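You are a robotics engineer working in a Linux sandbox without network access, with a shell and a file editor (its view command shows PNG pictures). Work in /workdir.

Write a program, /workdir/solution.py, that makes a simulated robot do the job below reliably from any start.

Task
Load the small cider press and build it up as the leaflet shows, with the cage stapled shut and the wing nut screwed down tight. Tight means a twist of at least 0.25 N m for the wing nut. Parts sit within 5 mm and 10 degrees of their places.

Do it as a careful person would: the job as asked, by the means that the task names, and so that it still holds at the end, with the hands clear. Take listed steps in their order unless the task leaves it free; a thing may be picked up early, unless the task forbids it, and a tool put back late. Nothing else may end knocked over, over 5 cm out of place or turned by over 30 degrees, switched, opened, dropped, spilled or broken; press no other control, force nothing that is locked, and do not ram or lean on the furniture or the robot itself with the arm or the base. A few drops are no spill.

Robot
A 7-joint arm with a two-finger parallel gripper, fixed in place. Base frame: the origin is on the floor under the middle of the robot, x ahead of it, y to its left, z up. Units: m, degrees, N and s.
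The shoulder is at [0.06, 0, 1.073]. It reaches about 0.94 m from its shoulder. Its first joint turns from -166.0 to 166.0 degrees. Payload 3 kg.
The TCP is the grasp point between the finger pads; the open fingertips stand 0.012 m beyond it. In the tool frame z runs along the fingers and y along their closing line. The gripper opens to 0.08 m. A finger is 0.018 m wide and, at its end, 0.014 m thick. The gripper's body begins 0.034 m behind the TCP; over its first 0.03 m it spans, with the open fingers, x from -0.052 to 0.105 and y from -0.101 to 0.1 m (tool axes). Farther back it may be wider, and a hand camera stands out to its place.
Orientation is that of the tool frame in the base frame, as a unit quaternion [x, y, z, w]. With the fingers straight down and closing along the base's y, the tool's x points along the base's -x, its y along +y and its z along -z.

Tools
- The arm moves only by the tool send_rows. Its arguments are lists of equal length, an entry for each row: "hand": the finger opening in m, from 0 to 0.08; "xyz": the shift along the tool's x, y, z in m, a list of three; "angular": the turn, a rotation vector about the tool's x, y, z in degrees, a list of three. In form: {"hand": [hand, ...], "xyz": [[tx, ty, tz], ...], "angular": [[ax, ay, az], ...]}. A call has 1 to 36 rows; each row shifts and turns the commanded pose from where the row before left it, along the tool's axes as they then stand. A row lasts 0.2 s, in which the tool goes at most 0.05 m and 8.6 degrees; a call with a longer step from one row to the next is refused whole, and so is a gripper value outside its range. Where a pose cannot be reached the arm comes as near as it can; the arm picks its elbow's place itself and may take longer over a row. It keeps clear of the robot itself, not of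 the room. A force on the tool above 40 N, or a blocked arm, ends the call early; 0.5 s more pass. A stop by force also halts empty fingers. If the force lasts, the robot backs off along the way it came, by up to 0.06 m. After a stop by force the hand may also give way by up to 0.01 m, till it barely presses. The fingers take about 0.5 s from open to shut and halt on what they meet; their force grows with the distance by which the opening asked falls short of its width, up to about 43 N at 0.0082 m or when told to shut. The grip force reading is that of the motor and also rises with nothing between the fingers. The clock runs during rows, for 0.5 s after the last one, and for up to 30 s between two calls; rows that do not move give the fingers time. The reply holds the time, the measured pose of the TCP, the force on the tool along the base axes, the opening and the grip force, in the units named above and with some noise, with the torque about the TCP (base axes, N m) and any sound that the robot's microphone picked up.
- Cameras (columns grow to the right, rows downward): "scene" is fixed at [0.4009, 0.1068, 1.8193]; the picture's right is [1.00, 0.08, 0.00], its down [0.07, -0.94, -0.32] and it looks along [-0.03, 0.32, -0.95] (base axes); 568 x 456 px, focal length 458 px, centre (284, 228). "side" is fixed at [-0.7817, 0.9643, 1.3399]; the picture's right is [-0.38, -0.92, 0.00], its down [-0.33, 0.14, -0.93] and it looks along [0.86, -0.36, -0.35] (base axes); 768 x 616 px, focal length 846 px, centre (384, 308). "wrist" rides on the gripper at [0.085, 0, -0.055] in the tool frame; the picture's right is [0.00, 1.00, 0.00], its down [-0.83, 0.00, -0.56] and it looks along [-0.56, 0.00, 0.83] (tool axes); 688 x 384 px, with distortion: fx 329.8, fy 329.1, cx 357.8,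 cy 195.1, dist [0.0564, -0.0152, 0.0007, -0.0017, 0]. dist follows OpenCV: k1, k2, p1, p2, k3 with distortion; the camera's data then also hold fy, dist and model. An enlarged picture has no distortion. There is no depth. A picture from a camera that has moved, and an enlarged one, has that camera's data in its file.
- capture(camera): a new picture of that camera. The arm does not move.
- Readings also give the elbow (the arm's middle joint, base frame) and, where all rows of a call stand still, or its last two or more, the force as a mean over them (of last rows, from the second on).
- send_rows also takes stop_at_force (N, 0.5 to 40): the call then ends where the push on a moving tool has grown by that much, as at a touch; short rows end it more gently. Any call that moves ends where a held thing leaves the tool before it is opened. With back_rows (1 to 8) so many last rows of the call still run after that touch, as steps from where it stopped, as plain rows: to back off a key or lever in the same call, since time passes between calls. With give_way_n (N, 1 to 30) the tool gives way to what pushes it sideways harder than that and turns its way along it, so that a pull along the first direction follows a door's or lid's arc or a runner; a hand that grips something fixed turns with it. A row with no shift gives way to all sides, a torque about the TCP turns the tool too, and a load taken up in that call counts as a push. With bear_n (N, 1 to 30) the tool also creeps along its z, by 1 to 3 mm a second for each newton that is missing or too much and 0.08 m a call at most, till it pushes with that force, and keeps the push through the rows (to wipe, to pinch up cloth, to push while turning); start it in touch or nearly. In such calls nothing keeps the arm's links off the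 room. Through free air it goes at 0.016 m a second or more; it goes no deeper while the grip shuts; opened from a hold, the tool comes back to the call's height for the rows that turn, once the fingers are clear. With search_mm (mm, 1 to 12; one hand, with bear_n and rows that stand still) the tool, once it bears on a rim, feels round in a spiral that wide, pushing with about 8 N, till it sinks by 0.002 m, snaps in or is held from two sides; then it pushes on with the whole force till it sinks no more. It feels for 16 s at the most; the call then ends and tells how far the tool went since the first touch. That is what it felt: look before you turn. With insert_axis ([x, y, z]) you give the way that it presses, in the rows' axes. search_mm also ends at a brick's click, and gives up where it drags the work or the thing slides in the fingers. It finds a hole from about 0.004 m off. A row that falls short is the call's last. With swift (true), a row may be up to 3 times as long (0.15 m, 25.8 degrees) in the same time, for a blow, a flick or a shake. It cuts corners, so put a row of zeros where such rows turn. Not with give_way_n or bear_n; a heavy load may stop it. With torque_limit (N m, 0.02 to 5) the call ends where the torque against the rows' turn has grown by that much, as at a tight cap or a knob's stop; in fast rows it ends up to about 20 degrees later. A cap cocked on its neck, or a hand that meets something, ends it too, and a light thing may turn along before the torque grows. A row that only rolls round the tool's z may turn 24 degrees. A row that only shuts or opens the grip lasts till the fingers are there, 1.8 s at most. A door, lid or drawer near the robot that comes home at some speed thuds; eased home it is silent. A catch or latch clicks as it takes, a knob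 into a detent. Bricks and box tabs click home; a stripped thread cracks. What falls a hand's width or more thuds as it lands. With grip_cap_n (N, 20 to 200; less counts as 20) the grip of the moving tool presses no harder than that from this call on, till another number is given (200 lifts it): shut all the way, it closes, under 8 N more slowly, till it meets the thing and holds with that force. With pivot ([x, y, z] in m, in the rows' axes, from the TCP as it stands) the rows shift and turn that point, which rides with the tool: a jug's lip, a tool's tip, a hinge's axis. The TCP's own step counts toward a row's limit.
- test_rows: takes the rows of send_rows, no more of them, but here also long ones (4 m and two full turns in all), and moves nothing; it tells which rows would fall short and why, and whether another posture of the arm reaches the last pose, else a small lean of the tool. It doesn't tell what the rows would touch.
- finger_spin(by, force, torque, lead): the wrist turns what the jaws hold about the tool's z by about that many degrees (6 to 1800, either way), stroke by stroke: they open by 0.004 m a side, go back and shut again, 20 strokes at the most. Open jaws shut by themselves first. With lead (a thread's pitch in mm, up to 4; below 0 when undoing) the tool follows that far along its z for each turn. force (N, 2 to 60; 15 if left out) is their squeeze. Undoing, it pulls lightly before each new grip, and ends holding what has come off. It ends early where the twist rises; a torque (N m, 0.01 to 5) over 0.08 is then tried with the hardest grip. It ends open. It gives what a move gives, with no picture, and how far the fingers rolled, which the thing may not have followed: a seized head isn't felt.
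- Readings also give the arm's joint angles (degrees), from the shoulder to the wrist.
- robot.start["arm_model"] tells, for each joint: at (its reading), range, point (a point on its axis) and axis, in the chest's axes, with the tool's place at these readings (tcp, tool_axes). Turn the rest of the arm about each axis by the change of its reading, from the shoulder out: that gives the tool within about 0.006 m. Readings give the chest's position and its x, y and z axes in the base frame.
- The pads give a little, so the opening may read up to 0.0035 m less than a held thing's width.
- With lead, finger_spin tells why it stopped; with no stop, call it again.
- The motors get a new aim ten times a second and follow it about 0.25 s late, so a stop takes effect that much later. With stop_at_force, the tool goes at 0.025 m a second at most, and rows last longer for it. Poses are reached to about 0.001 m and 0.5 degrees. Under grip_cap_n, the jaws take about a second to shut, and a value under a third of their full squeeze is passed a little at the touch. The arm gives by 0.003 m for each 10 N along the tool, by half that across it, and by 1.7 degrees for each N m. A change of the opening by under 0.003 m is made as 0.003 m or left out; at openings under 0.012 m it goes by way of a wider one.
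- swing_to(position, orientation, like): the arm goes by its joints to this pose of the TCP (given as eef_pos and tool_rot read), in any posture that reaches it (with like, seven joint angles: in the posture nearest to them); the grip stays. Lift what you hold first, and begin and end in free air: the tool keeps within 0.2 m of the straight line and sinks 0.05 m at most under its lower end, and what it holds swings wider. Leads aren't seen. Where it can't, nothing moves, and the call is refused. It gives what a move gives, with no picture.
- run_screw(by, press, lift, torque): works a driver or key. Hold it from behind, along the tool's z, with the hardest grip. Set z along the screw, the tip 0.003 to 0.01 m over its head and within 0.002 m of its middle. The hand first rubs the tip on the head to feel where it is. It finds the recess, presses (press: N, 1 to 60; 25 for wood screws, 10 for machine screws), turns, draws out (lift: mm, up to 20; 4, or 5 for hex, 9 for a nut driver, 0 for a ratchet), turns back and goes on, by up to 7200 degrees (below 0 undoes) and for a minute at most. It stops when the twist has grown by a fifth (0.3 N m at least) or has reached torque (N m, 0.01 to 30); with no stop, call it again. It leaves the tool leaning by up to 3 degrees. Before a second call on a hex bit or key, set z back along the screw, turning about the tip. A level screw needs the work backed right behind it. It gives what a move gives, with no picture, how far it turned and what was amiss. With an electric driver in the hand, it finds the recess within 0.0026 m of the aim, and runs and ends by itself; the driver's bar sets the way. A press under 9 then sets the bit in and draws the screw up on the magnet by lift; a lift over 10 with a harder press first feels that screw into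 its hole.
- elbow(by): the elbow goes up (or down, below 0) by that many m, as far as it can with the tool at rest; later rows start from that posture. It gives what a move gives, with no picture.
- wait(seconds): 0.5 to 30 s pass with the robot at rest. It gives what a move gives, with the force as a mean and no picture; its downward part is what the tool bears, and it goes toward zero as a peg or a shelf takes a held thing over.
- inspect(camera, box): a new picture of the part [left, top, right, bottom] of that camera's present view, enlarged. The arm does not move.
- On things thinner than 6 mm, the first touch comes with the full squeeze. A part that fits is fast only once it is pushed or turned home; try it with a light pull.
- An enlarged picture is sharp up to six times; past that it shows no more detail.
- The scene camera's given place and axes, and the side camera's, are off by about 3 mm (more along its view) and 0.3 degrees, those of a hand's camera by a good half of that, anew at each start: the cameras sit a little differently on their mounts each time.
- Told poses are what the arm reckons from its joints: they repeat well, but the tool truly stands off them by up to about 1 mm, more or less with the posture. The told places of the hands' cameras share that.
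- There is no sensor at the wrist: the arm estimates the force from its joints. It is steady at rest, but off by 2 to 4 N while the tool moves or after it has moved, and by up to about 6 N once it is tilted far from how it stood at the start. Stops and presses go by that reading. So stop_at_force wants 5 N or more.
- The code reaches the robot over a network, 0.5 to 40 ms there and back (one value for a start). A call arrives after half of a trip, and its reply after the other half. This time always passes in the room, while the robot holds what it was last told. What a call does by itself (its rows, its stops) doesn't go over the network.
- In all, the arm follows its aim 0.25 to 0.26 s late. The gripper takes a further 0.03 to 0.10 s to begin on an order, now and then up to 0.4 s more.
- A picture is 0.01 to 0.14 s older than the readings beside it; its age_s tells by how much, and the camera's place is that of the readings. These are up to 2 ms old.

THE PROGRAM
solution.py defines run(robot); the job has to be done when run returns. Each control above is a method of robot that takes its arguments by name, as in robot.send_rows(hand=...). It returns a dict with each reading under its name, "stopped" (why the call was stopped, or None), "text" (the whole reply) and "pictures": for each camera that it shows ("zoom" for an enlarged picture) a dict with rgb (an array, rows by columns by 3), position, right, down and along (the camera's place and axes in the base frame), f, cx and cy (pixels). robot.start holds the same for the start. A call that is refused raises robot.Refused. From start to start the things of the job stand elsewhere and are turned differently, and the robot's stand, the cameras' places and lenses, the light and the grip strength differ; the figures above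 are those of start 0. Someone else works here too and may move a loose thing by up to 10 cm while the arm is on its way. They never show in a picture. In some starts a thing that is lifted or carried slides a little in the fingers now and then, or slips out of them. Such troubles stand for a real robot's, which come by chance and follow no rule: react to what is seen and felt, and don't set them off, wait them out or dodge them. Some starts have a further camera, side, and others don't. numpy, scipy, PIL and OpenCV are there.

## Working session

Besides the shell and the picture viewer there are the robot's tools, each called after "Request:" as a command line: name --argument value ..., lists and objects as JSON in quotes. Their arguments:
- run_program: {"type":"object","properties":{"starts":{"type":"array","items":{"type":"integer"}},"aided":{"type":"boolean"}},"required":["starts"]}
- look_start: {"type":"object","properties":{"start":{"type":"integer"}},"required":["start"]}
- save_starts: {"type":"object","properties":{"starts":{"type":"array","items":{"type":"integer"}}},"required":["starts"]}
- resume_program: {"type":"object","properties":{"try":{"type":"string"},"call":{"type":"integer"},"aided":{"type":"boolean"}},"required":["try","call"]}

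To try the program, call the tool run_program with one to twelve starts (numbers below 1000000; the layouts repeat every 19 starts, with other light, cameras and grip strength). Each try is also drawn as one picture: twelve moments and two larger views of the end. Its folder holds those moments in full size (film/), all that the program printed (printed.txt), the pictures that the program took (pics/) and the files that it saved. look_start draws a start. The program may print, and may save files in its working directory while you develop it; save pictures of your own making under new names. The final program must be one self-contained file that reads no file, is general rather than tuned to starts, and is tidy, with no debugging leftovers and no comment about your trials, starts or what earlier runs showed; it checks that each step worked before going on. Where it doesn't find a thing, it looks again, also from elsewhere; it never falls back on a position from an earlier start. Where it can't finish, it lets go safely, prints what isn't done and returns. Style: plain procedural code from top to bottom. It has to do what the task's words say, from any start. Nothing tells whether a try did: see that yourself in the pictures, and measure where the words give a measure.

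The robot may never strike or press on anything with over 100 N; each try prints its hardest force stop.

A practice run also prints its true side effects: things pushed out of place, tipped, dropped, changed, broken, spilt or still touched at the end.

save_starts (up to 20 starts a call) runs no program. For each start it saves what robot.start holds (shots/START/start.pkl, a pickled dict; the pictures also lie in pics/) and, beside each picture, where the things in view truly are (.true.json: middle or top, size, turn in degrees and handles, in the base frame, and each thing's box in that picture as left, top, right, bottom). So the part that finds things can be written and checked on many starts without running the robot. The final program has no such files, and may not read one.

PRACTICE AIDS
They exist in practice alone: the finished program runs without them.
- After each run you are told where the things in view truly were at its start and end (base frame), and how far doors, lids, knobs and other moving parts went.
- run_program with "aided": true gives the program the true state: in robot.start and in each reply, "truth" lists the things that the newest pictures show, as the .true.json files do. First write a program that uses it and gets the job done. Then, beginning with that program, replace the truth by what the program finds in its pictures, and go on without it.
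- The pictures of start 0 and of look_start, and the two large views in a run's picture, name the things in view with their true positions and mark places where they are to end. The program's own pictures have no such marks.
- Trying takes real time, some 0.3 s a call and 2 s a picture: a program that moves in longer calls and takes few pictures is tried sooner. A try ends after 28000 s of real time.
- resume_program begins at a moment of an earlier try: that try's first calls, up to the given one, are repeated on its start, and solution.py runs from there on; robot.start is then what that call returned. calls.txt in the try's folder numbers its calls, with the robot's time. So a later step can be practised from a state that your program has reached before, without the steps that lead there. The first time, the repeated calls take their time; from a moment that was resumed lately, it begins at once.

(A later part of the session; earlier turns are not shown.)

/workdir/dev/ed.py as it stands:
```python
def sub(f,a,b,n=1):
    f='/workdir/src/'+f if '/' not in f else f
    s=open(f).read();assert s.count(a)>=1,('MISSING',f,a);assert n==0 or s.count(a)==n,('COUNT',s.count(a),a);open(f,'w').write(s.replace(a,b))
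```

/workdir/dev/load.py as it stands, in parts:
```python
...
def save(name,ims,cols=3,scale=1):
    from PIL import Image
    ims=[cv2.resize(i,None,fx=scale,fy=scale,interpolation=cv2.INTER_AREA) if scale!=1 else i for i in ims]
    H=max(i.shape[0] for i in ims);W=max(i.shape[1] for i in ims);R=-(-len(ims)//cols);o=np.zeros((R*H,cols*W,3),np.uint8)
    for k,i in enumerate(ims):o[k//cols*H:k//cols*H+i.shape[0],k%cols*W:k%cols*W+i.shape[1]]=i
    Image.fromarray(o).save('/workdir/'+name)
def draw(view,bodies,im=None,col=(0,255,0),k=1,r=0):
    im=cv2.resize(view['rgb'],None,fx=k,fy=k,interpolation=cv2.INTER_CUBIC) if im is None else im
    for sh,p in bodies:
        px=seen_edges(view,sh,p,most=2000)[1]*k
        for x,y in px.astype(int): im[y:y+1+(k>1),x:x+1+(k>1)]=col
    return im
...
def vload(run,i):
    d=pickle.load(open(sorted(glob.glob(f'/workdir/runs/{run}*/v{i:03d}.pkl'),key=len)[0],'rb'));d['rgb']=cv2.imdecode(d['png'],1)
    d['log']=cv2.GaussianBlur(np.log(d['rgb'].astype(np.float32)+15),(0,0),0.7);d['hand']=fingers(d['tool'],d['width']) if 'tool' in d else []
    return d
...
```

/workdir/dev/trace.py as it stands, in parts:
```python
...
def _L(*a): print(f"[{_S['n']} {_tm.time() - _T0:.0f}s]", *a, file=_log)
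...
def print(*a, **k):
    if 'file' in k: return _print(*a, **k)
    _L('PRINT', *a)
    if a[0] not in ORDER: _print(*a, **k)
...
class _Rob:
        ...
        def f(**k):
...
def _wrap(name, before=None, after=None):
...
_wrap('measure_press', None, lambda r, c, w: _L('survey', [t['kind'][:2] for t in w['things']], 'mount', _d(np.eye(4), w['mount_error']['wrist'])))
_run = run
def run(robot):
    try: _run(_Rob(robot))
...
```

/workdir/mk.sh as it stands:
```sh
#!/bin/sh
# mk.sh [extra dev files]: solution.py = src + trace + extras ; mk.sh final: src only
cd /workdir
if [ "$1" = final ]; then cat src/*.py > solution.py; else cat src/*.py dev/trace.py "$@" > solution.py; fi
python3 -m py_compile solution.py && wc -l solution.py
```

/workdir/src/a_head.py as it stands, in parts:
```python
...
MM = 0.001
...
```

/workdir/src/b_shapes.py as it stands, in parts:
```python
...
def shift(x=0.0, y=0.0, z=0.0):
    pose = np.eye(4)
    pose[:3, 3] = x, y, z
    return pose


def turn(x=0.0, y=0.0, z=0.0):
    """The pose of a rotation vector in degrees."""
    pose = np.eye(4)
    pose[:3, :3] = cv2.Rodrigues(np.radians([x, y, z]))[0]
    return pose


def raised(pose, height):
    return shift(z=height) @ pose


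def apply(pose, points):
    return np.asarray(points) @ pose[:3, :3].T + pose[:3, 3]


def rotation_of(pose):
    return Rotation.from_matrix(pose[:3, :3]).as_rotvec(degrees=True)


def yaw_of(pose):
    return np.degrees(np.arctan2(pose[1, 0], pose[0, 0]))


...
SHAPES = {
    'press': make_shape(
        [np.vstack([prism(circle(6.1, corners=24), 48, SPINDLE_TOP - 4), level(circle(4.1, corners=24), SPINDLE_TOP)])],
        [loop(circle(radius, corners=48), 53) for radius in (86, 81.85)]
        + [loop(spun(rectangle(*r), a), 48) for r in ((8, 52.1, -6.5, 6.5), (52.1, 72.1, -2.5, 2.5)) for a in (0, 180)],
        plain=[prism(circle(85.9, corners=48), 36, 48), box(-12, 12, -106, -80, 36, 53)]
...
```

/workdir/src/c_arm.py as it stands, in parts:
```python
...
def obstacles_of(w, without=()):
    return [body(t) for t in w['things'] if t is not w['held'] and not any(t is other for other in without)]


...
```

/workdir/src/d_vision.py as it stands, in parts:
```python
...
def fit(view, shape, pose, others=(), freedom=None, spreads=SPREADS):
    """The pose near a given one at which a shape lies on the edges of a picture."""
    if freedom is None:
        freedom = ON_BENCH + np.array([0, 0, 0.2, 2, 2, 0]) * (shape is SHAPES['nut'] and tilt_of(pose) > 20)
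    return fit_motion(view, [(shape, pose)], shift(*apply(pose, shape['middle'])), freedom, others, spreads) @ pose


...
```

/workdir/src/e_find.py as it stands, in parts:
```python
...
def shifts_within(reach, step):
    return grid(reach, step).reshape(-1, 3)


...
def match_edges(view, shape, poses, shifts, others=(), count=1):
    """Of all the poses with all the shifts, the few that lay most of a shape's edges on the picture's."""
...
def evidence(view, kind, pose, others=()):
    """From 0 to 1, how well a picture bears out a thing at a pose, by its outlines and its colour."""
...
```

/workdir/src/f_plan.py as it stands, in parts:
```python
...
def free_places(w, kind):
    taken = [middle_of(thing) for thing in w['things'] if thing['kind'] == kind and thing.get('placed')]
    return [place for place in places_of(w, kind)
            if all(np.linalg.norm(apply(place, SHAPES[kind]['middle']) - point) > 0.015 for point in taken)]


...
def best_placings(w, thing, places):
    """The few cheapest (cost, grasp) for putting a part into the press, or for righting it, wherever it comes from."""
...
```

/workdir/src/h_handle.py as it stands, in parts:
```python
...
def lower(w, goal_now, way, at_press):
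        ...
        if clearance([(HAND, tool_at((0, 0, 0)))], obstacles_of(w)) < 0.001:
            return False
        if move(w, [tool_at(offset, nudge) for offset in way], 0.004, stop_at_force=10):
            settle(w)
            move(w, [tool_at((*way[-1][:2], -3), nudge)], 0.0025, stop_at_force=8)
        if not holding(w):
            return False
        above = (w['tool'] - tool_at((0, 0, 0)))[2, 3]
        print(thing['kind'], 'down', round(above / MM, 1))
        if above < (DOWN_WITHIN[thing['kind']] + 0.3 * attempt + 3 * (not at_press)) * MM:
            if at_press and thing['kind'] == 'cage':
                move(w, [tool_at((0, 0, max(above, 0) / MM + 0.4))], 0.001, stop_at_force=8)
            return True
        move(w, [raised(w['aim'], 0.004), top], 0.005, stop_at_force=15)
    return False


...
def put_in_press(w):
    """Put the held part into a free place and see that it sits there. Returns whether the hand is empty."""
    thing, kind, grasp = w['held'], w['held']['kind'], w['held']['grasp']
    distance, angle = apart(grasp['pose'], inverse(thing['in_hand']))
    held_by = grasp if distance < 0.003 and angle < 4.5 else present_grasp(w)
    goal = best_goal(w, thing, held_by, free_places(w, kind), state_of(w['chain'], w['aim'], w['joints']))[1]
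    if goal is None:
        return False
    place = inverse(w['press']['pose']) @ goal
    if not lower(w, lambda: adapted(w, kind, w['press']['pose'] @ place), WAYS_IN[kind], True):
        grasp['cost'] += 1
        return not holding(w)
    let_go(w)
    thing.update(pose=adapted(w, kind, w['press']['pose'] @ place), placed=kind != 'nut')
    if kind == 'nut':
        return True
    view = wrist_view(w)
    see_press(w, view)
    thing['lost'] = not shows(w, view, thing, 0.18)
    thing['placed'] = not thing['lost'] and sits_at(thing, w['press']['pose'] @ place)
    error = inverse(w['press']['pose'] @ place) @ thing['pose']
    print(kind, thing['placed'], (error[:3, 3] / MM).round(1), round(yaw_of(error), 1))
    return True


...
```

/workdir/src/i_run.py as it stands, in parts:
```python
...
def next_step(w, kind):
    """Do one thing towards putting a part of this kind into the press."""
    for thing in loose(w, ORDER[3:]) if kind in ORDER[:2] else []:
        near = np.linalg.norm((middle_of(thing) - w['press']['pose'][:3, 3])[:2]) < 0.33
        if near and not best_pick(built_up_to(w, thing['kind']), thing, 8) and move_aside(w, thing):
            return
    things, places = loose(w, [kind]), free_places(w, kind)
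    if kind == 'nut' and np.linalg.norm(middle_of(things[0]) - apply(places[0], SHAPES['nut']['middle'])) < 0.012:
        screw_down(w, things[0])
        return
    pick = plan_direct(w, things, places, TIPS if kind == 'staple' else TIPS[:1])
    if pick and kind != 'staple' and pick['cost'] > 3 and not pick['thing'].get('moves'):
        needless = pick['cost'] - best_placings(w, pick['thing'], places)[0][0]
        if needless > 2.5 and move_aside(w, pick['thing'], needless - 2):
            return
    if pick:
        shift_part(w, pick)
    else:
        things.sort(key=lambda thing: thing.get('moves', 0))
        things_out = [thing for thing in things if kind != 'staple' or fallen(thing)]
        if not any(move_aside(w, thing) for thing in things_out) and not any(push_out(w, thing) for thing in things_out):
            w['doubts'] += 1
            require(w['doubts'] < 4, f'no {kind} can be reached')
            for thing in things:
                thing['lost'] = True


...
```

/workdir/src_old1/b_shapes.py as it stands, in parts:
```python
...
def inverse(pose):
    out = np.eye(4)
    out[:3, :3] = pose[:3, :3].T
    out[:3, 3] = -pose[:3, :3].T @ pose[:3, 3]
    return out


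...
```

```bash
cd /workdir && cat src/f_plan.py
```

```text
# ---------------------------------------------------------------- choosing grasps

ORDER = ('bundle', 'cage', 'staple', 'board', 'block', 'plate', 'nut')

# Where the parts go in the press: x and z in mm; a second one goes opposite the first.
PLACES = dict(bundle=(0, FLOOR), cage=(0, FLOOR), staple=(EYE_X, FLOOR + EYE_TOP), board=(0, FLOOR + 62),
              block=(19.1, FLOOR + 94), plate=(0, FLOOR + 114), nut=(0, FLOOR + 145))
COUNTS = dict(bundle=2, cage=2, staple=2, board=2, block=2, plate=1, nut=1)

# The way into the press, as offsets (mm) from the place. The hand stops at the first and looks, and goes straight down from the last.
# A cage half pushes its bundle home, and comes down well clear of the tray's rib.
WAYS_IN = dict(
    bundle=[(0, 6, 28), (0, 3, 14), (0, 0, 9)],
    cage=[(0, 7, 24), (0, 5, 16), (0, -3, 15), (0, -3, 7), (0, 2, 6.5)],
    staple=[(0, 0, 30), (0, 0, 24)],
    board=[(0, 4, 42), (0, 0, 34)],
    block=[(0, 0, 16), (0, 0, 9)],
    plate=[(0, 0, 57), (0, 0, 51)],
    nut=[(0, 0, 22), (0, 0, 16)])

# Where the fingers can hold a part: the point (mm), the direction of the pads' faces, the width (mm) and a cost.
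HOLDS = dict(
    bundle=[((0, 31, 52), 0, 46, 0)] + [((x, 30.5, 56), 0, 45, 0.3) for x in (-19, 19)],
    cage=[((*spun(np.array([0, 61.2]), a), 86), a, 9, abs(a) / 40) for a in SLAT_ANGLES[1:-1]],
    staple=[((0, 0, 16), 0, 28, 0), ((0, 0, 22.5), 90, 10, 0.5)],
    board=[((x, 25, 32), 0, 14, abs(x) / 50) for x in (-32, -19.3, 0, 19.3, 32)] + [((0, 25, 44.7), 90, 16, 3)],
    block=[((0, y, 19.5), 90, 18, abs(y) / 50) for y in (-38, -30, -21, 0, 21, 30, 38)],
    plate=[((0, 0, 22.5), a, 28, 0) for a in range(0, 180, 20)],
    nut=[((0, 0, 16), 0, 26, 0), ((0, 0, 19), 90, 58, 1.5)])
# The same for a part that has fallen over: a point between the pads (mm), the line that they close along, and the width (mm).
PINCHES = dict(
    bundle=[((x, y, 31), (0, 0, 1), 61) for x, y in ((-33, 33), (33, 33), (-33, 19), (33, 19), (0, 42), (0, 18))],
    cage=[((*spun(np.array([0, 61.2]), a), z), (*spun(np.array([0, 1]), a), 0), 8) for a in SLAT_ANGLES[[0, -1]] for z in (38, 52)]
    + [((x, 11, 78.6), (0, 0, 1), 13) for x in (-79, 79)],
    staple=[((0, 0, 15), (0, 1, 0), 28), ((0, 4, 18), (1, 0, 0), 10)],
    board=[((x, 30, 6), (0, 1, 0), 47) for x in (-15, 0, 15)] + [((0, 49, 6), (0, 0, 1), 12)]
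    + [((0, 36.5, 18.3), (0, 0.68, -0.73), 51)],
    block=[((0, y, z), line, width) for y in (-39, -27, 27, 39) for z, line, width in ((19.5, (1, 0, 0), 18), (10, (0, 0, 1), 20))],
    plate=[((0, 0, 4), (*line, 0), 56) for line in circle(1, corners=12)[:6]] + [((0, 20, 4), (0, 0, 1), 8)],
    nut=[((0, 0, 19), (*spun(np.array([1, 0]), a), 0), 58) for a in (0, 12, -12)] + [((x, 0, 19), (0, 0, 1), 22) for x in (-23, 23)])
# Each part's centre of mass (mm), and the ways of lying (see DOWNS) from which it is more easily righted than from the others.
BALANCE = dict(bundle=(0, 28, 31), cage=(0, 38, 48), staple=(0, 0, 10), board=(0, 26, 11.7), block=(0, 0, 10), plate=(0, 0, 7), nut=(0, 0, 12.5))
HANDIER = dict(cage=[(0, 1, 0)], board=[(0, -0.92, 0.4)], block=[(0, 1, 0), (0, -1, 0)], nut=[(0.3, 1, 0), (-0.3, 1, 0)])
BOARD_TILT = (0, -0.79, -0.62)  # a board is let go so that it is balanced on the bench and on the lower finger, which is then drawn out
DRAW_BACK = 0.06  # how far the fingers go back from a part that is to roll over
NO_BETTER = 10  # the cost of setting a fallen part down as it lay
LEANS = (0, 9, -9, 17, -17, 24, -24, 31, -31, 38, -38, 45, -45, 52, 60)
TIPS = [(0, angle) for angle in (0, 4, -4, 8, -8, 12, -12)]
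TURNS = [(angle, 0) for angle in (0, 20, -20, 35, -35, 48, -48, 58, -58)]
FIRST_ROLL, LAST_ROLL = -135, 45  # of the last joint, in screwing


def places_of(w, kind):
    x, z = PLACES[kind]
    return [w['press']['pose'] @ turn(z=180 * side) @ shift(x * MM, 0, z * MM) for side in range(COUNTS[kind])]


def free_places(w, kind):
    taken = [middle_of(thing) for thing in w['things'] if thing['kind'] == kind and thing.get('placed')]
    return [place for place in places_of(w, kind)
            if all(np.linalg.norm(apply(place, SHAPES[kind]['middle']) - point) > 0.015 for point in taken)]


def loose(w, kinds=ORDER):
    return [thing for thing in w['things'] if thing['kind'] in kinds and not thing.get('placed')]


def in_press(w, thing):
    return np.linalg.norm((middle_of(thing) - w['press']['pose'][:3, 3])[:2]) < 0.082


def on_bench(w, thing):
    return not in_press(w, thing) and (thing['kind'] != 'staple' or fallen(thing))


def twins(kind, pose):
    """The poses in which a part does the same in the press."""
    return [pose @ turn(z=angle) for angle in range(0, 360, 30 if kind in ('plate', 'nut') else SYMMETRY.get(kind, 360))]


def upright_grasps(kind):
    """The grasps of a standing part, in its frame. A long part should be seen along its longer side."""
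    standing = resting(kind, UPRIGHT)
    for (point, yaw, width, cost), flip, lean in product(HOLDS[kind], (0, 180), LEANS):
        pose = tool_pose(np.array(point) * MM, yaw + flip, lean)
        behind = max(0, (pose[:3, 3] - SHAPES[kind]['middle']) @ turn(z=yaw + flip)[:3, 0]) * dict(cage=1, block=0.2).get(kind, 0)
        yield dict(pose=pose, width=width * MM, lean=lean, pinch=False, spares=((0.014, 0), (0.006, 0.6)), release=standing, settled=standing,
                   later=0, cost=cost + abs(lean) / 70 + 0.15 * (lean < 0) + behind / 0.008)


def bench_room(tool, opening):
    """How much the hand at a pose has to spare above the bench."""
    return min(lowest([(HAND, tool)]) - 0.006, lowest(fingers(tool, opening)) - 0.0008)


def comes_to_rest(kind, downs):
    """For each direction of a part's frame that points down as it is let go, the one that does once it has rolled to rest."""
    arms = SHAPES[kind]['corners'] - np.array(BALANCE[kind]) * MM
    for _ in range(200):
        foot = arms[(downs @ arms.T).argmax(1)]
        downs = unit(downs - 0.02 * unit(foot - downs * (foot * downs).sum(1, keepdims=True)))
    return downs


def better_attitudes(kind, down):
    """The ways to let a fallen part go so that it surely comes upright, or at least lies handier than it does.

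    Returns the directions that point down as it is let go, those that do at rest, and the costs. The first leaves it as it is.
    """
    aims = unit(np.array([UPRIGHT, *HANDIER.get(kind, [])], float))
    handy = (aims @ down).max() > 0.85
    aims = aims[:0 if kind in ('bundle', 'staple') else 1 if handy else None]
    heights, angles = np.linspace(-1, 1, 2000), 2.39996 * np.arange(2000)
    downs = np.vstack([aims, np.c_[np.sqrt(1 - heights ** 2)[:, None] * np.c_[np.cos(angles), np.sin(angles)], heights]])
    rests, found = comes_to_rest(kind, downs), [(down, down, NO_BETTER)]
    for number, aim in enumerate(aims):
        tilts = downs[(downs @ downs[rests @ aim < 0.95].T).max(1) < np.cos(0.13)]
        if number == 0 and kind == 'board':
            tilts = [unit(np.array(BOARD_TILT))] if handy else []
        found += [(new, aim, 2.0 * (number > 0) + np.linalg.norm(new - aim) * 2) for new in tilts]
    return map(np.array, zip(*found))


def roll_opening(kind, width):
    return width + (0.024 if kind == 'board' else 0.012)


def best_release(kind, pose, width, attitudes):
    """How best to set a fallen part down by a grasp: its pose as it is let go, its pose at rest, and the cost.

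    Where the hand would meet the bench first, the part is let go a little above it. A bundle
    is stood on the bench's edge, for which its weight has to be well beyond the fingertips.
    """
    beyond = apply(inverse(pose), np.array(BALANCE[kind]) * MM)[2] - FINGER['high'][2]
    if kind == 'bundle' and beyond > 0.012:
        return resting(kind, UPRIGHT), resting(kind, UPRIGHT), max(0, 0.018 - beyond) / 0.004
    downs, aims, costs = attitudes
    depths = [(apply(frame, shape['corners']) @ downs.T).max(0)
              for shape, frame in [(SHAPES[kind], np.eye(4))] + gripper(pose, roll_opening(kind, width))]
    falls = np.max([depths[0], depths[1] + 0.008, depths[2] + 0.004, depths[3] + 0.004], axis=0) - depths[0]
    leans = np.degrees(np.arccos(np.clip(downs @ pose[:3, 2], -1, 1)))
    costs = np.r_[costs[0], np.where((falls < 0.035) & (leans < 86), costs + falls / 0.015 + (leans / 60) ** 2, np.inf)[1:]]
    best = costs.argmin()
    release = resting(kind, downs[best])
    corners = apply(release, SHAPES[kind]['corners'])
    foot, aim = shift(*corners[corners[:, 2].argmin()]), release[:3, :3] @ aims[best]
    settled = foot @ turn(*unit(np.cross(aim, UPRIGHT)) * np.degrees(np.arccos(min(1, -aim[2])))) @ inverse(foot) @ release
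    settled[2, 3] -= apply(settled, SHAPES[kind]['corners'])[:, 2].min()
    return raised(release, falls[best] * (best > 0)), settled, costs[best]


def fallen_grasps(kind, down):
    """The grasps of a fallen part, each with the best way to set it down again."""
    lying, attitudes = raised(resting(kind, down), BENCH), list(better_attitudes(kind, down))
    for (point, line, width), flip, lean in product(PINCHES[kind], (1, -1), LEANS):
        point, line = apply(lying, np.array(point) * MM), flip * lying[:3, :3] @ unit(np.array(line))
        if abs(line[2]) < 0.45:
            tool = tool_pose(point, np.degrees(np.arctan2(line[0], -line[1]))) @ turn(x=-np.degrees(np.arcsin(line[2])))
            tool = tool @ shift(z=min(0, bench_room(tool @ turn(y=lean), width * MM + 0.008) - 0.0008) / -tool[2, 2]) @ turn(y=lean)
            x, _, z = apply(inverse(tool), point)
            spares = [(spare, cost) for spare, cost in ((0.014, 0), (0.026, 0.2), (0.006, 0.6)) if abs(x) < 0.008 and z < 0.0095
                      and column_room(gripper(tool, width * MM + spare), [(SHAPES[kind], lying)], 0.001, 0.001) >= 0.001]
            if spares:
                pose = inverse(lying) @ tool
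                release, settled, later = best_release(kind, pose, width * MM, attitudes)
                yield dict(pose=pose, width=width * MM, lean=lean, pinch=True, spares=spares, release=release, settled=settled, later=later,
                           cost=abs(lean) / 140 + np.hypot(x, z) / 0.015 + (180 - tilt_of(pose)) / 60 * (kind in ('staple', 'block')))


def grasps_of(w, thing):
    """The grasps of a part as it lies, the cheapest first."""
    kind, key = thing['kind'], (thing['kind'], *down_of(thing).round(1) * fallen(thing))
    if key not in w['grasps']:
        grasps = fallen_grasps(kind, down_of(thing)) if fallen(thing) else upright_grasps(kind)
        grasps = [g for g in grasps if clearance(gripper(g['pose'], g['width'] + 0.005), [(SHAPES[kind], np.eye(4))]) > 0.0004]
        w['grasps'][key] = sorted(grasps, key=lambda grasp: grasp['cost'])
    return w['grasps'][key]


def column_room(bodies, obstacles, least, most):
    """The least gap, up to most, that some bodies have on a way straight up; it stops at one under the least."""
    for height in (0, 0.02, 0.05, 0.09, 0.01, 0.035, 0.07, 0.12):
        most = clearance([(shape, raised(pose, height)) for shape, pose in bodies], obstacles, most)
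        if most < least:
            break
    return most


def tightness(w, tool, opening, obstacles, least=0.0006):
    """0 where the arm has ample room to come straight down to a pose, more where it has less, and infinite where it can't.

    The fingers need the least room given.
    """
    if bench_room(tool, opening) < 0:
        return np.inf
    stretches = [wrist_distance(w['chain'], raised(tool, height)) for height in (0, 0.1, 0.2)]
    if max(stretches[:2]) > REACH:
        return np.inf
    hand_room = column_room([(HAND, tool)], obstacles, 0.003, 0.009)
    if hand_room < 0.003:
        return np.inf
    finger_room = column_room(fingers(tool, opening), obstacles, least, 0.003)
    joints = posture(w['chain'], tool)
    arm_room = 0 if joints is None else arm_clearance(w['chain'], joints, obstacles, 0.02)
    if finger_room < least or arm_room < 0.005:
        return np.inf
    above = posture(w['chain'], raised(tool, 0.07))
    if above is None or abs(above[6] - joints[6]) > 45:
        return np.inf
    return ((0.009 - hand_room) / 0.004 + (0.003 - finger_room) / 0.002 + max(0, 0.0006 - finger_room) / 0.0007 + (0.02 - arm_room) / 0.01
            + max(0, max(stretches) - 0.69) / 0.03 + max(0, 25 - joints[5]) / 12 + max(0, abs(joints[6] + 45) - 140) / 30)


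def way_out(w, thing, pose, tool, width):
    """The level shift that a part needs before it can be lifted straight up, or None."""
    if not on_bench(w, thing):
        return np.zeros(3)
    obstacles, part = obstacles_of(w, [thing]), [(SHAPES[thing['kind']], pose)]
    least = min(clearance([(part[0][0], raised(pose, 0.002))], obstacles, 0.002), 0.002) - 0.0005
    if column_room([(part[0][0], raised(pose, 0.004))], obstacles, least, 0.002) >= least:
        return np.zeros(3)
    outward = bearing_from(w['press']['pose'], apply(pose, part[0][0]['middle']))
    for length in (0.01, 0.02, 0.035):
        for angle in (0, 40, -40, 80, -80):
            aside = length * turn(z=outward + angle)[:3, 0]
            if max(wrist_distance(w['chain'], shift(*aside) @ raised(tool, height)) for height in (0, 0.1)) > REACH:
                continue
            ways = [[(shape, shift(*(share * aside + [0, 0, 0.002])) @ p) for shape, p in part + gripper(tool, width)] for share in (0.3, 0.65, 1)]
            if all(clearance(bodies, obstacles, 0.002) >= least for bodies in ways) and column_room(ways[-1], obstacles, 0.003, 0.003) >= 0.003:
                return aside
    return None


def bearing_from(pose, point):
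    return np.degrees(np.arctan2(point[1] - pose[1, 3], point[0] - pose[0, 3]))


def gripped(thing, grasp, skew):
    """A part's pose once the fingers have closed on it, turning and tipping it by the two angles of the skew."""
    tool = thing['pose'] @ grasp['pose']
    tip = turn(*skew[1] * np.cross(tool[:3, 1], [0, 0, 1]))
    return shift(*tool[:3, 3]) @ turn(z=skew[0]) @ tip @ shift(*-tool[:3, 3]) @ thing['pose']


def tool_for(pick):
    tool = gripped(pick['thing'], pick['grasp'], pick['skew']) @ pick['grasp']['pose']
    return raised(tool, max(0, -bench_room(tool, pick['opening'])))


def cost_of_skew(skew):
    return abs(skew[0]) / 12 + abs(skew[1]) / 3


def pick_option(w, thing, grasp, skew=(0, 0)):
    """How to pick a part up by a grasp, or None."""
    tool = gripped(thing, grasp, skew) @ grasp['pose']
    if wrist_distance(w['chain'], tool) > REACH:
        return None
    pose, obstacles = gripped(thing, grasp, (skew[0], 0)), obstacles_of(w, [thing])
    angle = np.radians(abs(skew[0]) + abs(skew[1]))
    for spare, cost in grasp['spares']:
        opening = max(grasp['width'] / np.cos(angle) + 0.02 * np.tan(angle) + spare, 0.014)
        if opening > 0.08 or clearance(gripper(tool, opening), [body(thing)], 0.002) < 0.0003:
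            continue
        cost += tightness(w, tool, opening, obstacles) + cost_of_skew(skew)
        swept = [(SHAPES[thing['kind']], gripped(thing, grasp, (share * skew[0], 0))) for share in (0.33, 0.67, 1) if skew[0]]
        if np.isfinite(cost) and clearance(swept, obstacles, 0.002) >= 0.002:
            aside = way_out(w, thing, pose, tool, grasp['width'])
            if aside is not None:
                return dict(thing=thing, grasp=grasp, skew=skew, opening=opening, aside=aside, cost=cost + grasp['cost'])
    return None


def release_opening(width):
    return max(width + 0.004, 0.013)


def set_down_pose(w, kind, place):
    """Where a part is let go: a little off the tray's rib. The second bundle leaves room for a finger beside the first."""
    offset = dict(bundle=0.8, cage=0.7, board=0.5).get(kind, 0) * MM
    for first in w['things']:
        if kind == first['kind'] == 'bundle' and first.get('placed'):
            ends = apply(inverse(place) @ first['pose'], [[-0.025, 0, 0], [0.025, 0, 0]])
            offset = np.clip(0.0032 + ends[:, 1].max(), 0.001, 0.005)
    return place @ shift(y=offset)


def cost_of_placing(w, thing, grasp, goal):
    """How tight it is to put a part at a goal in the press by a grasp. The fingers may just touch its neighbours as they open."""
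    kind, obstacles, opening = thing['kind'], obstacles_of(w, [thing]), release_opening(grasp['width'])
    pose = set_down_pose(w, kind, goal)
    cost = tightness(w, pose @ grasp['pose'], opening, obstacles, -0.001)
    aside = pose @ shift(y=WAYS_IN[kind][0][1] * MM, z=min(WAYS_IN[kind][0][2], 25) * MM)
    return max(cost, tightness(w, aside @ grasp['pose'], grasp['width'], obstacles)) if np.isfinite(cost) else cost


def best_goal(w, thing, grasp, places, start):
    """The cheapest (cost, goal) at which a part, coming from the tool pose start, can be put into one of the places."""
    kind, best = thing['kind'], (np.inf, None)
    for goal in (twin for place in places for twin in twins(kind, place)):
        cost = cost_of_placing(w, thing, grasp, goal)
        if cost < best[0]:
            tool = set_down_pose(w, kind, goal) @ grasp['pose']
            turning = abs(state_of(w['chain'], tool, posture(w['chain'], tool))[3] - start[3]) / PER_DEGREE
            cost += turning / 600 + turning ** 2 * abs(grasp['lean']) / 1.5e6
            best = min(best, (cost, goal), key=lambda b: b[0])
    return best


def plan_direct(w, things, places, skews=((0, 0),)):
    """The best way to take one of some parts straight to one of the places, or None."""
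    best, choices = None, [(skew, grasp, thing) for thing in things for skew in skews[:1 if fallen(thing) else None]
                           for grasp in grasps_of(w, thing) if tilt_of(grasp['pose']) > 105]
    for skew, grasp, thing in sorted(choices, key=lambda c: cost_of_skew(c[0]) + c[1]['cost']):
        if best and grasp['cost'] + cost_of_skew(skew) + 0.3 >= best['cost']:
            break
        pick = pick_option(w, thing, grasp, skew)
        if pick and (best is None or pick['cost'] < best['cost']):
            tool = tool_for(pick)
            pick['cost'] += best_goal(w, thing, grasp, places, state_of(w['chain'], tool, posture(w['chain'], tool)))[0]
            if pick['cost'] < (best['cost'] if best else np.inf):
                best = pick
    return best


def best_pick(w, thing, enough=0.0):
    """The best way to pick a part up and set it down elsewhere, or None; the search ends at one that costs no more than enough."""
    best = None
    for skew, grasp in product(TURNS[:5] if fallen(thing) else TIPS[:5] + TURNS[1:], grasps_of(w, thing)):
        if best is None or enough < best['cost'] > grasp['cost'] + grasp['later'] + cost_of_skew(skew):
            pick = pick_option(w, thing, grasp, skew)
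            if pick and (best is None or pick['cost'] + grasp['later'] < best['cost']):
                best = dict(pick, cost=pick['cost'] + grasp['later'])
    return best


def best_placings(w, thing, places):
    """The few cheapest (cost, grasp) for putting a part into the press, or for righting it, wherever it comes from."""
    found, goals = [], [twin for place in places for twin in twins(thing['kind'], place)[::3 if thing['kind'] in ('plate', 'nut') else 1]]
    for grasp in grasps_of(w, thing):
        if len(found) > 3 and grasp['cost'] > found[3][0]:
            break
        costs = [cost_of_placing(w, thing, grasp, goal) for goal in goals if tilt_of(grasp['pose']) > 105]
        cost = grasp['cost'] + min(*costs, np.inf, 3 + grasp['later'] if fallen(thing) and grasp['later'] < NO_BETTER else np.inf)
        if np.isfinite(cost):
            found = sorted(found + [(cost, grasp)], key=lambda f: f[0])
    return [(cost, grasp) for cost, grasp in found[:4] if cost < found[0][0] + 1]


def built_up_to(w, kind):
    """The world as it will be when it is the turn of a kind of part."""
    done = ORDER[:ORDER.index(kind)]
    things = [thing for thing in w['things'] if thing['kind'] not in done]
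    return dict(w, things=things + [dict(kind=k, pose=place, placed=True) for k in done for place in places_of(w, k)])


def hangs_over(tool):
    """Whether the hand at a pose reaches below the bench's top."""
    return lowest([(HAND, tool)]) < -0.04


def spot_at_edge(w, thing, grasp):
    """A free pose on the bench's front edge for a bundle that is held by its top and bottom, with the level hand beyond the edge; or None."""
    obstacles, best = obstacles_of(w, [thing]), (np.inf, None)
    for x, roll in product(np.arange(-0.55, 0.56, 0.025), (0, 180)):
        tool = w['press']['pose'] @ shift(x, -w['edge'] - 0.022, SHAPES['bundle']['middle'][2]) @ turn(x=-90) @ turn(z=roll)
        spot = tool @ inverse(grasp['pose'])
        room = clearance([(SHAPES['bundle'], spot)], obstacles, 0.07)
        if room > 0.035 and np.linalg.norm(apply(tool, [0, 0, -0.207])[:2]) > 0.4 and posture(w['chain'], tool) is not None:
            cost = tightness(w, raised(tool, 0.09), grasp['width'], obstacles) + (0.07 - room) / 0.02
            best = min(best, (cost + 2 * np.linalg.norm(tool[:3, 3] - middle_of(thing)), spot), key=lambda b: b[0])
    return best[1]


def spot_on_bench(w, thing, grasp):
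    """A free pose on the bench at which a part can be set down by a grasp, and from which it is well taken on; or None."""
    kind, shape, chain = thing['kind'], SHAPES[thing['kind']], w['chain']
    rest, settled = grasp['release'], grasp['settled']
    if hangs_over(raised(rest, BENCH) @ grasp['pose']):
        return spot_at_edge(w, thing, grasp)
    later, obstacles = built_up_to(w, kind), obstacles_of(w, [thing])
    later['things'] = [other for other in later['things'] if other is not thing]
    placings = best_placings(later, dict(kind=kind, pose=settled), free_places(w, kind))
    tool = w['tool'] if thing is w['held'] else thing['pose'] @ grasp['pose']
    yaw = twist_and_lean(tool)[0] - twist_and_lean(rest @ grasp['pose'])[0]
    choices = []
    for point in shifts_within(0.6, 0.035) + w['press']['pose'][:3, 3]:
        radius, from_press = bearing(chain, point)[1], np.linalg.norm(point - w['press']['pose'][:3, 3])
        if 0.42 < radius < 0.76 and from_press > 0.2 and cv2.pointPolygonTest(w['bench'], point[:2], True) > shape['radius'] - 0.02:
            cost = 3 * np.linalg.norm(point[:2] - tool[:2, 3]) + 4 * abs(radius - 0.58)
            choices += [(cost + abs(wrap(angle)) / 200, shift(*point) @ turn(z=yaw + angle)) for angle in range(0, 360, 20)]
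    best = np.inf, None
    for cost, spot in sorted(choices, key=lambda c: c[0]):
        if cost > best[0] - 1:
            break
        room = clearance([(shape, spot @ settled)], obstacles, 0.06 if grasp['pinch'] else 0.035)
        if room >= 0.035:
            tools = [spot @ rest @ grasp['pose'] @ shift(z=-back) for back in (0, DRAW_BACK)[:1 + grasp['pinch']]]
            cost += max(tightness(w, tool, grasp['width'] + 0.006, obstacles) for tool in tools) + grasp['pinch'] * (0.06 - room) / 0.02
            if cost < best[0]:
                picks = [(placing - g['cost'], pick_option(later, dict(kind=kind, pose=spot @ settled), g)) for placing, g in placings]
                cost += min([placing + pick['cost'] - placings[0][0] for placing, pick in picks if pick], default=np.inf)
                best = min(best, (cost, spot @ rest), key=lambda c: c[0])
    return best[1]


def push_from(w, thing, heading, length, yaw, lean):
    """The cost, and the tool's first and last pose, for pushing a part along the bench with the shut fingers."""
    along, obstacles = turn(z=heading)[:3, 0], obstacles_of(w, [thing])
    tool = tool_pose(middle_of(thing), heading + yaw, lean)
    tool = shift(*-(SHAPES[thing['kind']]['radius'] + 0.04) * along) @ raised(tool, 0.003 - lowest(fingers(tool, 0)))
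    for _ in range(8):
        tool = shift(*(clearance(fingers(tool, 0), [body(thing)]) - 0.006) * along) @ tool
    tools = [shift(*distance * along) @ tool for distance in np.linspace(0, length + 0.006, 4)]
    if wrist_distance(w['chain'], tool) > REACH or clearance([(HAND, shift(*0.012 * along) @ tool)], [body(thing)]) < 0.003:
        return np.inf, None
    cost = tightness(w, tool, 0, obstacles + [body(thing)])
    for later in tools[1:]:
        cost = max(cost, tightness(w, later, 0, obstacles)) if np.isfinite(cost) else cost
    return cost + abs(lean) / 40 + (yaw % 180 > 0), (tool, tools[-1])


def plan_push(w, thing):
    """How to push a part that is hemmed in, or too far off, into the open: the tool's first and last pose, or None."""
    shape, obstacles, middle = SHAPES[thing['kind']], obstacles_of(w, [thing]), middle_of(thing)
    least, ends = clearance([(shape, raised(thing['pose'], 0.002))], obstacles, 0.004) - 0.001, []
    for heading in range(0, 360, 15):
        for steps in range(1, 17):
            way = 0.01 * steps * turn(z=heading)[:3, 0]
            part, inside = [(shape, shift(*way) @ raised(thing['pose'], 0.002))], apply(inverse(w['press']['pose']), middle + way)[1] + w['edge']
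            if inside < shape['radius'] + 0.02 or clearance(part, obstacles, 0.004) < least:
                break
            if steps % 4 == 0:
                crowding, far = 0.12 - column_room(part, obstacles, 0, 0.12), max(0, bearing(w['chain'], middle + way)[1] - 0.68)
                ends.append((crowding / 0.015 + far / 0.01 + steps / 8, heading, 0.01 * steps))
    best = np.inf, None
    for (cost, heading, length), yaw, lean in product(sorted(ends), range(0, 360, 30), (0, 20, 40, 55, -20, -40)):
        if cost + abs(lean) / 40 + (yaw % 180 > 0) + 0.5 < best[0]:
            more, tools = push_from(w, thing, heading, length, yaw, lean)
            best = min(best, (cost + more, tools), key=lambda b: b[0])
    return best[1]
```

```bash
cd /workdir && cat dev/load.py && cat sh.py && cat lg.sh && grep -n "def fit\b" -A 22 src/d_vision.py && grep -n "def fit_motion" -A 40 src/d_vision.py
```

```text
import glob,sys,pickle,json
for _f in sorted(glob.glob('/workdir/src/*.py')): exec(compile(open(_f).read(),_f,'exec'))
NAMES={'pulp bundle':('bundle',31),'cage half':('cage',34.4),'cage staple':('staple',0),'half-moon board':('board',31),'press block':('block',0),'pressure plate':('plate',0),'wing nut':('nut',0),'staple block':('holder',0)}
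def from_truth(t):
    k,o=NAMES[t['name']]
    return dict(kind=k,pose=shift(t['centre'][0],t['centre'][1],t['foot_top_z'][0]+(0.021 if k=='staple' else 0))@turn(z=t['yaw'])@shift(y=-o*MM))
def truth(s):
    T={}
    for c in ['scene','wrist','side']:
        for t in json.load(open(f'/workdir/shots/{s}/pics/000_{c}.true.json'))['things']:T[(t['name'],tuple(t['centre']))]=t
    L=[from_truth(t) for t in T.values() if t['name']!='staple block']
    st=[t for t in L if t['kind']=='staple'];h=between(st[0]['pose'],st[1]['pose'],.5);h[2,3]=.74
    return L+[dict(kind='holder',pose=h)]
def start(s): return pickle.load(open(f'/workdir/shots/{s}/start.pkl','rb'))
def views(s):
    f=sorted(glob.glob(f'/workdir/runs/*_start{s}/views.pkl'))[-1];d=pickle.load(open(f,'rb'))
    for v in d['V'].values(): v['log']=cv2.GaussianBlur(np.log(v['rgb'].astype(np.float32)+15),(0,0),0.7)
    return d
def save(name,ims,cols=3,scale=1):
    from PIL import Image
    ims=[cv2.resize(i,None,fx=scale,fy=scale,interpolation=cv2.INTER_AREA) if scale!=1 else i for i in ims]
    H=max(i.shape[0] for i in ims);W=max(i.shape[1] for i in ims);R=-(-len(ims)//cols);o=np.zeros((R*H,cols*W,3),np.uint8)
    for k,i in enumerate(ims):o[k//cols*H:k//cols*H+i.shape[0],k%cols*W:k%cols*W+i.shape[1]]=i
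    Image.fromarray(o).save('/workdir/'+name)
def draw(view,bodies,im=None,col=(0,255,0),k=1,r=0):
    im=cv2.resize(view['rgb'],None,fx=k,fy=k,interpolation=cv2.INTER_CUBIC) if im is None else im
    for sh,p in bodies:
        px=seen_edges(view,sh,p,most=2000)[1]*k
        for x,y in px.astype(int): im[y:y+1+(k>1),x:x+1+(k>1)]=col
    return im
def world(s):
    FX=pickle.load(open('/workdir/dev/fixed.pkl','rb'))[s];st=start(s)
    P=dict(kind='press',pose=pickle.load(open('/workdir/dev/press.pkl','rb'))[s])
    w=dict(edge=.238,chain=arm_chain(st),held=None,grasps={},press=P,things=[P,dict(kind='leaflet',pose=FX['leaflet'])]+truth(s),opening=.08)
    w['bench']=cv2.convexHull(np.vstack([apply(t['pose'],SHAPES[t['kind']]['corners'])[:,:2] for t in w['things']]).astype(np.float32))
    read_arm(w,st);w['aim']=w['tool'];return w
def vload(run,i):
    d=pickle.load(open(sorted(glob.glob(f'/workdir/runs/{run}*/v{i:03d}.pkl'),key=len)[0],'rb'));d['rgb']=cv2.imdecode(d['png'],1)
    d['log']=cv2.GaussianBlur(np.log(d['rgb'].astype(np.float32)+15),(0,0),0.7);d['hand']=fingers(d['tool'],d['width']) if 'tool' in d else []
    return d
def vbodies(v): return [(SHAPES[t['kind']],v['tool']@t['in_hand'] if i in v['held'] else t['pose']) for i,t in enumerate(v['things'])]
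def vdraw(v,k=1):
    im=cv2.resize(v['rgb'],None,fx=k,fy=k,interpolation=cv2.INTER_CUBIC);B=vbodies(v)
    for i,(sh,p) in enumerate(B):
        for x,y in (seen_edges(v,sh,p,B[:i]+B[i+1:]+v['hand'],most=900)[1]*k).astype(int): im[y,x]=(0,255,0)
    return im
def show(run,ids,cols=3,over=True,k=1): save('a.png',[vdraw(vload(run,i),k) if over else vload(run,i)['rgb'] for i in ids],cols)
#!/usr/bin/env python3
# sh.py RUN id id ... : overlay of believed poses on saved views -> a.png  (env RAW=1: no overlay, COLS, K)
import sys,os
exec(open('/workdir/dev/load.py').read())
show(sys.argv[1],[int(a) for a in sys.argv[2:]],int(os.environ.get('COLS',3)),not os.environ.get('RAW'),float(os.environ.get('K',1)));print('ok')
#!/bin/sh
# lg.sh RUNDIR... : short log
for d in "$@"; do echo "# $d"; grep -v "  \. \| press v\|refit v[0-9]* [a-z]* 0\.[789]\|hold v[0-9]* True.* 0\.[789][0-9]* w\|the force on the tool changed by\|! elbow" /workdir/runs/$d/log.txt | sed 's/ aside \[0. 0. 0.\]//; s/ skew (0, 0)//; s/PRINT //; s/^\[\([0-9]*\) [0-9]*s\]/\1/; s/ t [0-9.]*$//' | cut -c1-${W:-150}; done
179:def fit(view, shape, pose, others=(), freedom=None, spreads=SPREADS):
180-    """The pose near a given one at which a shape lies on the edges of a picture."""
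181-    if freedom is None:
182-        freedom = ON_BENCH + np.array([0, 0, 0.2, 2, 2, 0]) * (shape is SHAPES['nut'] and tilt_of(pose) > 20)
183-    return fit_motion(view, [(shape, pose)], shift(*apply(pose, shape['middle'])), freedom, others, spreads) @ pose
184-
185-
186-def edge_support(view, shape, pose, others=()):
187-    """From 0 to 1, how well a picture bears out a shape's outlines at a pose."""
188-    points, pixels, normals, outline = seen_edges(view, shape, pose, [*others, *view['hand']])
189-    if not outline.any():
190-        return 0.0
191-    tolerance = max(1.3, 0.6 * pixels_per_mm(view, points.mean(0)))
192-    offsets, strength = nearest_edges(view, pixels[outline], normals[outline], 1.5 * tolerance)
193-    return float((strength * np.exp(-0.5 * (offsets / tolerance) ** 2)).sum() / max(outline.sum(), 40))
194-
195-
196-def calibrate(views, press):
197-    """Fit the error of a camera's mount together with the place of the press. Returns both."""
198-    error, total = np.eye(4), np.zeros(12)
199-    stiffness = 10 / np.array([2, 2, 2, 0.2, 0.2, 0.2, *ON_BENCH]) ** 2
200-    for spread in (6, 5, 4, 3, 3, 2, 2, 1.5, 1.5, 1, 1, 1, 0.7, 0.7):
201-        matrix, vector = np.diag(stiffness), -stiffness * total
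160:def fit_motion(view, bodies, frame, freedom, others=(), spreads=SPREADS):
161-    """The motion that lays some bodies together on to the edges of a picture.
162-
163-    The freedom tells how far they may shift (mm) and turn (degrees) along the
164-    axes of the frame, and the spreads how far (mm) edges are sought in each round.
165-    """
166-    motion, total, stiffness = np.eye(4), np.zeros(6), 4 / np.asarray(freedom, float) ** 2
167-    for spread in spreads:
168-        matrix, vector = np.diag(stiffness), -stiffness * total
169-        moved = [(shape, motion @ pose) for shape, pose in bodies]
170-        for i, (shape, pose) in enumerate(moved):
171-            points, slopes, offsets, weights = edge_terms(view, shape, pose, [*moved[:i], *moved[i + 1:], *others, *view['hand']], spread)
172-            terms = motion_terms(points, slopes, motion @ frame)
173-            matrix, vector = matrix + terms.T @ (terms * weights[:, None]), vector + terms.T @ (weights * offsets)
174-        change = np.linalg.solve(matrix, vector) * (1.3 if spread > 1 else 1)
175-        motion, total = motion @ frame @ nudge(change) @ inverse(frame), total + change
176-    return motion
177-
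178-
179-def fit(view, shape, pose, others=(), freedom=None, spreads=SPREADS):
180-    """The pose near a given one at which a shape lies on the edges of a picture."""
181-    if freedom is None:
182-        freedom = ON_BENCH + np.array([0, 0, 0.2, 2, 2, 0]) * (shape is SHAPES['nut'] and tilt_of(pose) > 20)
183-    return fit_motion(view, [(shape, pose)], shift(*apply(pose, shape['middle'])), freedom, others, spreads) @ pose
184-
185-
186-def edge_support(view, shape, pose, others=()):
187-    """From 0 to 1, how well a picture bears out a shape's outlines at a pose."""
188-    points, pixels, normals, outline = seen_edges(view, shape, pose, [*others, *view['hand']])
189-    if not outline.any():
190-        return 0.0
191-    tolerance = max(1.3, 0.6 * pixels_per_mm(view, points.mean(0)))
192-    offsets, strength = nearest_edges(view, pixels[outline], normals[outline], 1.5 * tolerance)
193-    return float((strength * np.exp(-0.5 * (offsets / tolerance) ** 2)).sum() / max(outline.sum(), 40))
194-
195-
196-def calibrate(views, press):
197-    """Fit the error of a camera's mount together with the place of the press. Returns both."""
198-    error, total = np.eye(4), np.zeros(12)
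199-    stiffness = 10 / np.array([2, 2, 2, 0.2, 0.2, 0.2, *ON_BENCH]) ** 2
200-    for spread in (6, 5, 4, 3, 3, 2, 2, 1.5, 1.5, 1, 1, 1, 0.7, 0.7):
```

```bash
cd /workdir && export OMP_NUM_THREADS=1 OPENBLAS_NUM_THREADS=1 && grep -n "ON_BENCH =\|SPREADS =" src/*.py && cat > /tmp/s.py <<'E'
exec(open('/workdir/dev/load.py').read())
save('a.png',[vload('049_start20',i)['rgb'] for i in (66,67,73)]+[vload('049_start19',i)['rgb'] for i in (71,126,127)],3,0.75)
E
python3 /tmp/s.py
```

```text
src/d_vision.py:156:ON_BENCH = np.array([30, 30, 0.01, 0.01, 0.01, 30])
src/d_vision.py:157:SPREADS = (3, 2, 1.5, 1, 0.7, 0.5, 0.5)
```

View /workdir/a.png

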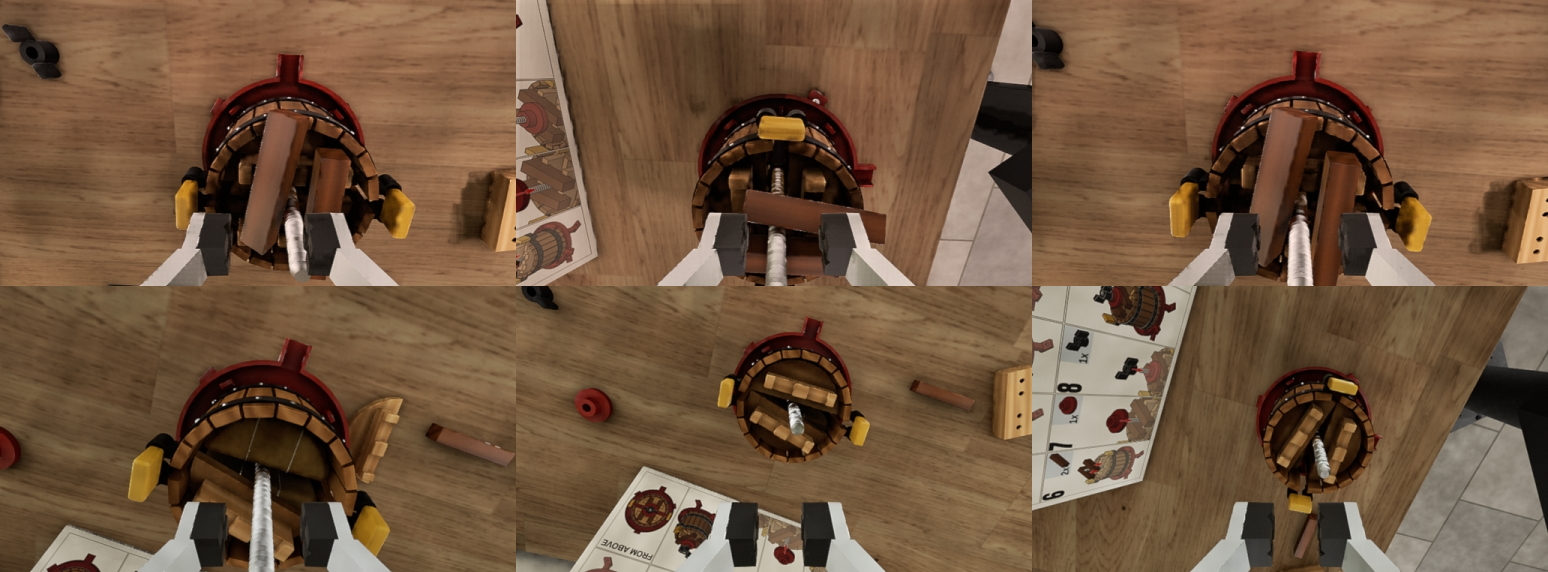

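```bash
cd /workdir && export OMP_NUM_THREADS=1 OPENBLAS_NUM_THREADS=1 && cat > dev/t39.py <<'E'
exec(open('/workdir/dev/load.py').read())
import time
np.set_printoptions(precision=2,suppress=True)
def wide(w, view, kind, seat):
    shape, others = SHAPES[kind], obstacles_of(w)
    centre = shift(*apply(seat, shape['middle']))
    turned = [raised(centre @ turn(z=angle) @ inverse(centre) @ seat, height) for angle in range(-30, 31, 5) for height in (0, 0.007)]
    poses = [fit(view, shape, pose, others, (30,30,3,3,3,30)) for pose in match_edges(view, shape, turned, shifts_within(0.035, 2*MM), others, 4)]
    return max(((evidence(view, kind, pose, others), pose) for pose in poses), key=lambda f: f[0])
ims=[]
for run,ids,kind in (('049_start20',(66,67,73),'block'),('049_start19',(71,126,127,128),'board'),('049_start19',(126,127,128),'block')):
  for i in ids:
    v=vload(run,i); w=dict(things=v['things'],held=None,tool=v['tool'],opening=v['width'],width=v['width']); w['press']=w['things'][0]
    print(run,i,[(t['kind'],t.get('placed')) for t in w['things'] if t['kind']==kind])
    for seat in free_places(w,kind):
        t0=time.time(); m,p=wide(w,v,kind,seat); e=inverse(seat)@p
        print('   ',kind,round(m,2),e[:3,3]/MM,rotation_of(e),round(time.time()-t0,1))
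        if m>.15: ims.append(draw(v,[(SHAPES[kind],p)]))
save('a.png',ims,3,.75)
E
python3 dev/t39.py
```

```text
049_start20 66 [('block', np.True_)]
    block 0.07 [32.29 -7.33 -1.89] [-0.89 -1.87 -0.94] 0.4
049_start20 67 [('block', np.True_)]
    block 0.08 [38.08  0.46  3.91] [ 2.15 -1.55 -6.51] 0.4
049_start20 73 [('block', np.True_)]
    block 0.08 [ -5.63 -36.56   5.57] [ 0.45  1.01 30.67] 0.5
049_start19 71 [('board', None)]
    board 0.34 [ 9.89 22.93 -0.83] [-1.72 -1.83 -6.03] 0.6
    board 0.05 [-13.74  31.21  -0.84] [-2.15 -1.87  4.95] 0.6
049_start19 126 [('board', np.True_)]
    board 0.09 [20.78 41.61  9.78] [-1.52  2.78 25.7 ] 0.6
049_start19 127 [('board', np.True_)]
    board 0.04 [ 4.38 47.83  5.94] [ 2.79 -0.28  4.87] 0.6
049_start19 128 [('board', np.True_)]
    board 0.14 [-23.75  14.01   6.42] [-0.65  0.02 14.67] 0.6
049_start19 126 [('block', None), ('block', None)]
    block 0.1 [ -1.43 -30.21   6.66] [-0.08 -0.11 11.96] 0.4
    block 0.11 [21.47 27.6   6.34] [-0.92 -0.56 24.15] 0.4
049_start19 127 [('block', None), ('block', None)]
    block 0.14 [12.74 28.72  9.14] [ 0.31 -1.54 20.22] 0.4
    block 0.08 [-18.48 -28.76   7.03] [ 0.55 -0.62 -6.77] 0.4
049_start19 128 [('block', None), ('block', None)]
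    block 0.11 [  7.48 -41.17   0.02] [ -0.27   0.4  -30.29] 0.5
    block 0.11 [10.4  11.01 -1.77] [  0.48   1.02 -19.74] 0.6
```

```bash
cd /workdir && cat dev/ed.py && python3 - <<'E'
import sys; sys.path.insert(0,'dev')
from ed import sub
sub('i_run.py',"needless = pick['cost'] - best_placings(w, pick['thing'], places)[0][0]","needless = pick['cost'] - min([cost for cost, _ in best_placings(w, pick['thing'], places)], default=np.inf)")
sub('h_handle.py',"        print(thing['kind'], 'down', round(above / MM, 1))\n","")
sub('h_handle.py',"""    error = inverse(w['press']['pose'] @ place) @ thing['pose']
    print(kind, thing['placed'], (error[:3, 3] / MM).round(1), round(yaw_of(error), 1))
""","")
E
python3 - <<'E'
s=open('/workdir/dev/trace.py').read()
s=s.replace("_run = run\n","""_wrap('sits_at', None, lambda r, c, t, place: _L('PRINT', t['kind'], r, ((inverse(place) @ t['pose'])[:3, 3] / MM).round(1), round(yaw_of(inverse(place) @ t['pose']), 1)))
_wrap('lower', lambda *a: _S['n'], lambda r, c, w, goal, way, at: (not r or _S['n'] - c > 14) and _L('lower', r, 'calls', _S['n'] - c))
def _tbwrap(name):
    f = globals()[name]
    def h(*a, **k):
        try: return f(*a, **k)
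        except Exception: _L(_tb.format_exc()[-700:]); raise
    globals()[name] = h
_tbwrap('survey'); _tbwrap('build')
_run = run
""")
open('/workdir/dev/trace.py','w').write(s)
E
./mk.sh
```

```text
def sub(f,a,b,n=1):
    f='/workdir/src/'+f if '/' not in f else f
    s=open(f).read();assert s.count(a)>=1,('MISSING',f,a);assert n==0 or s.count(a)==n,('COUNT',s.count(a),a);open(f,'w').write(s.replace(a,b))
2160 solution.py
```

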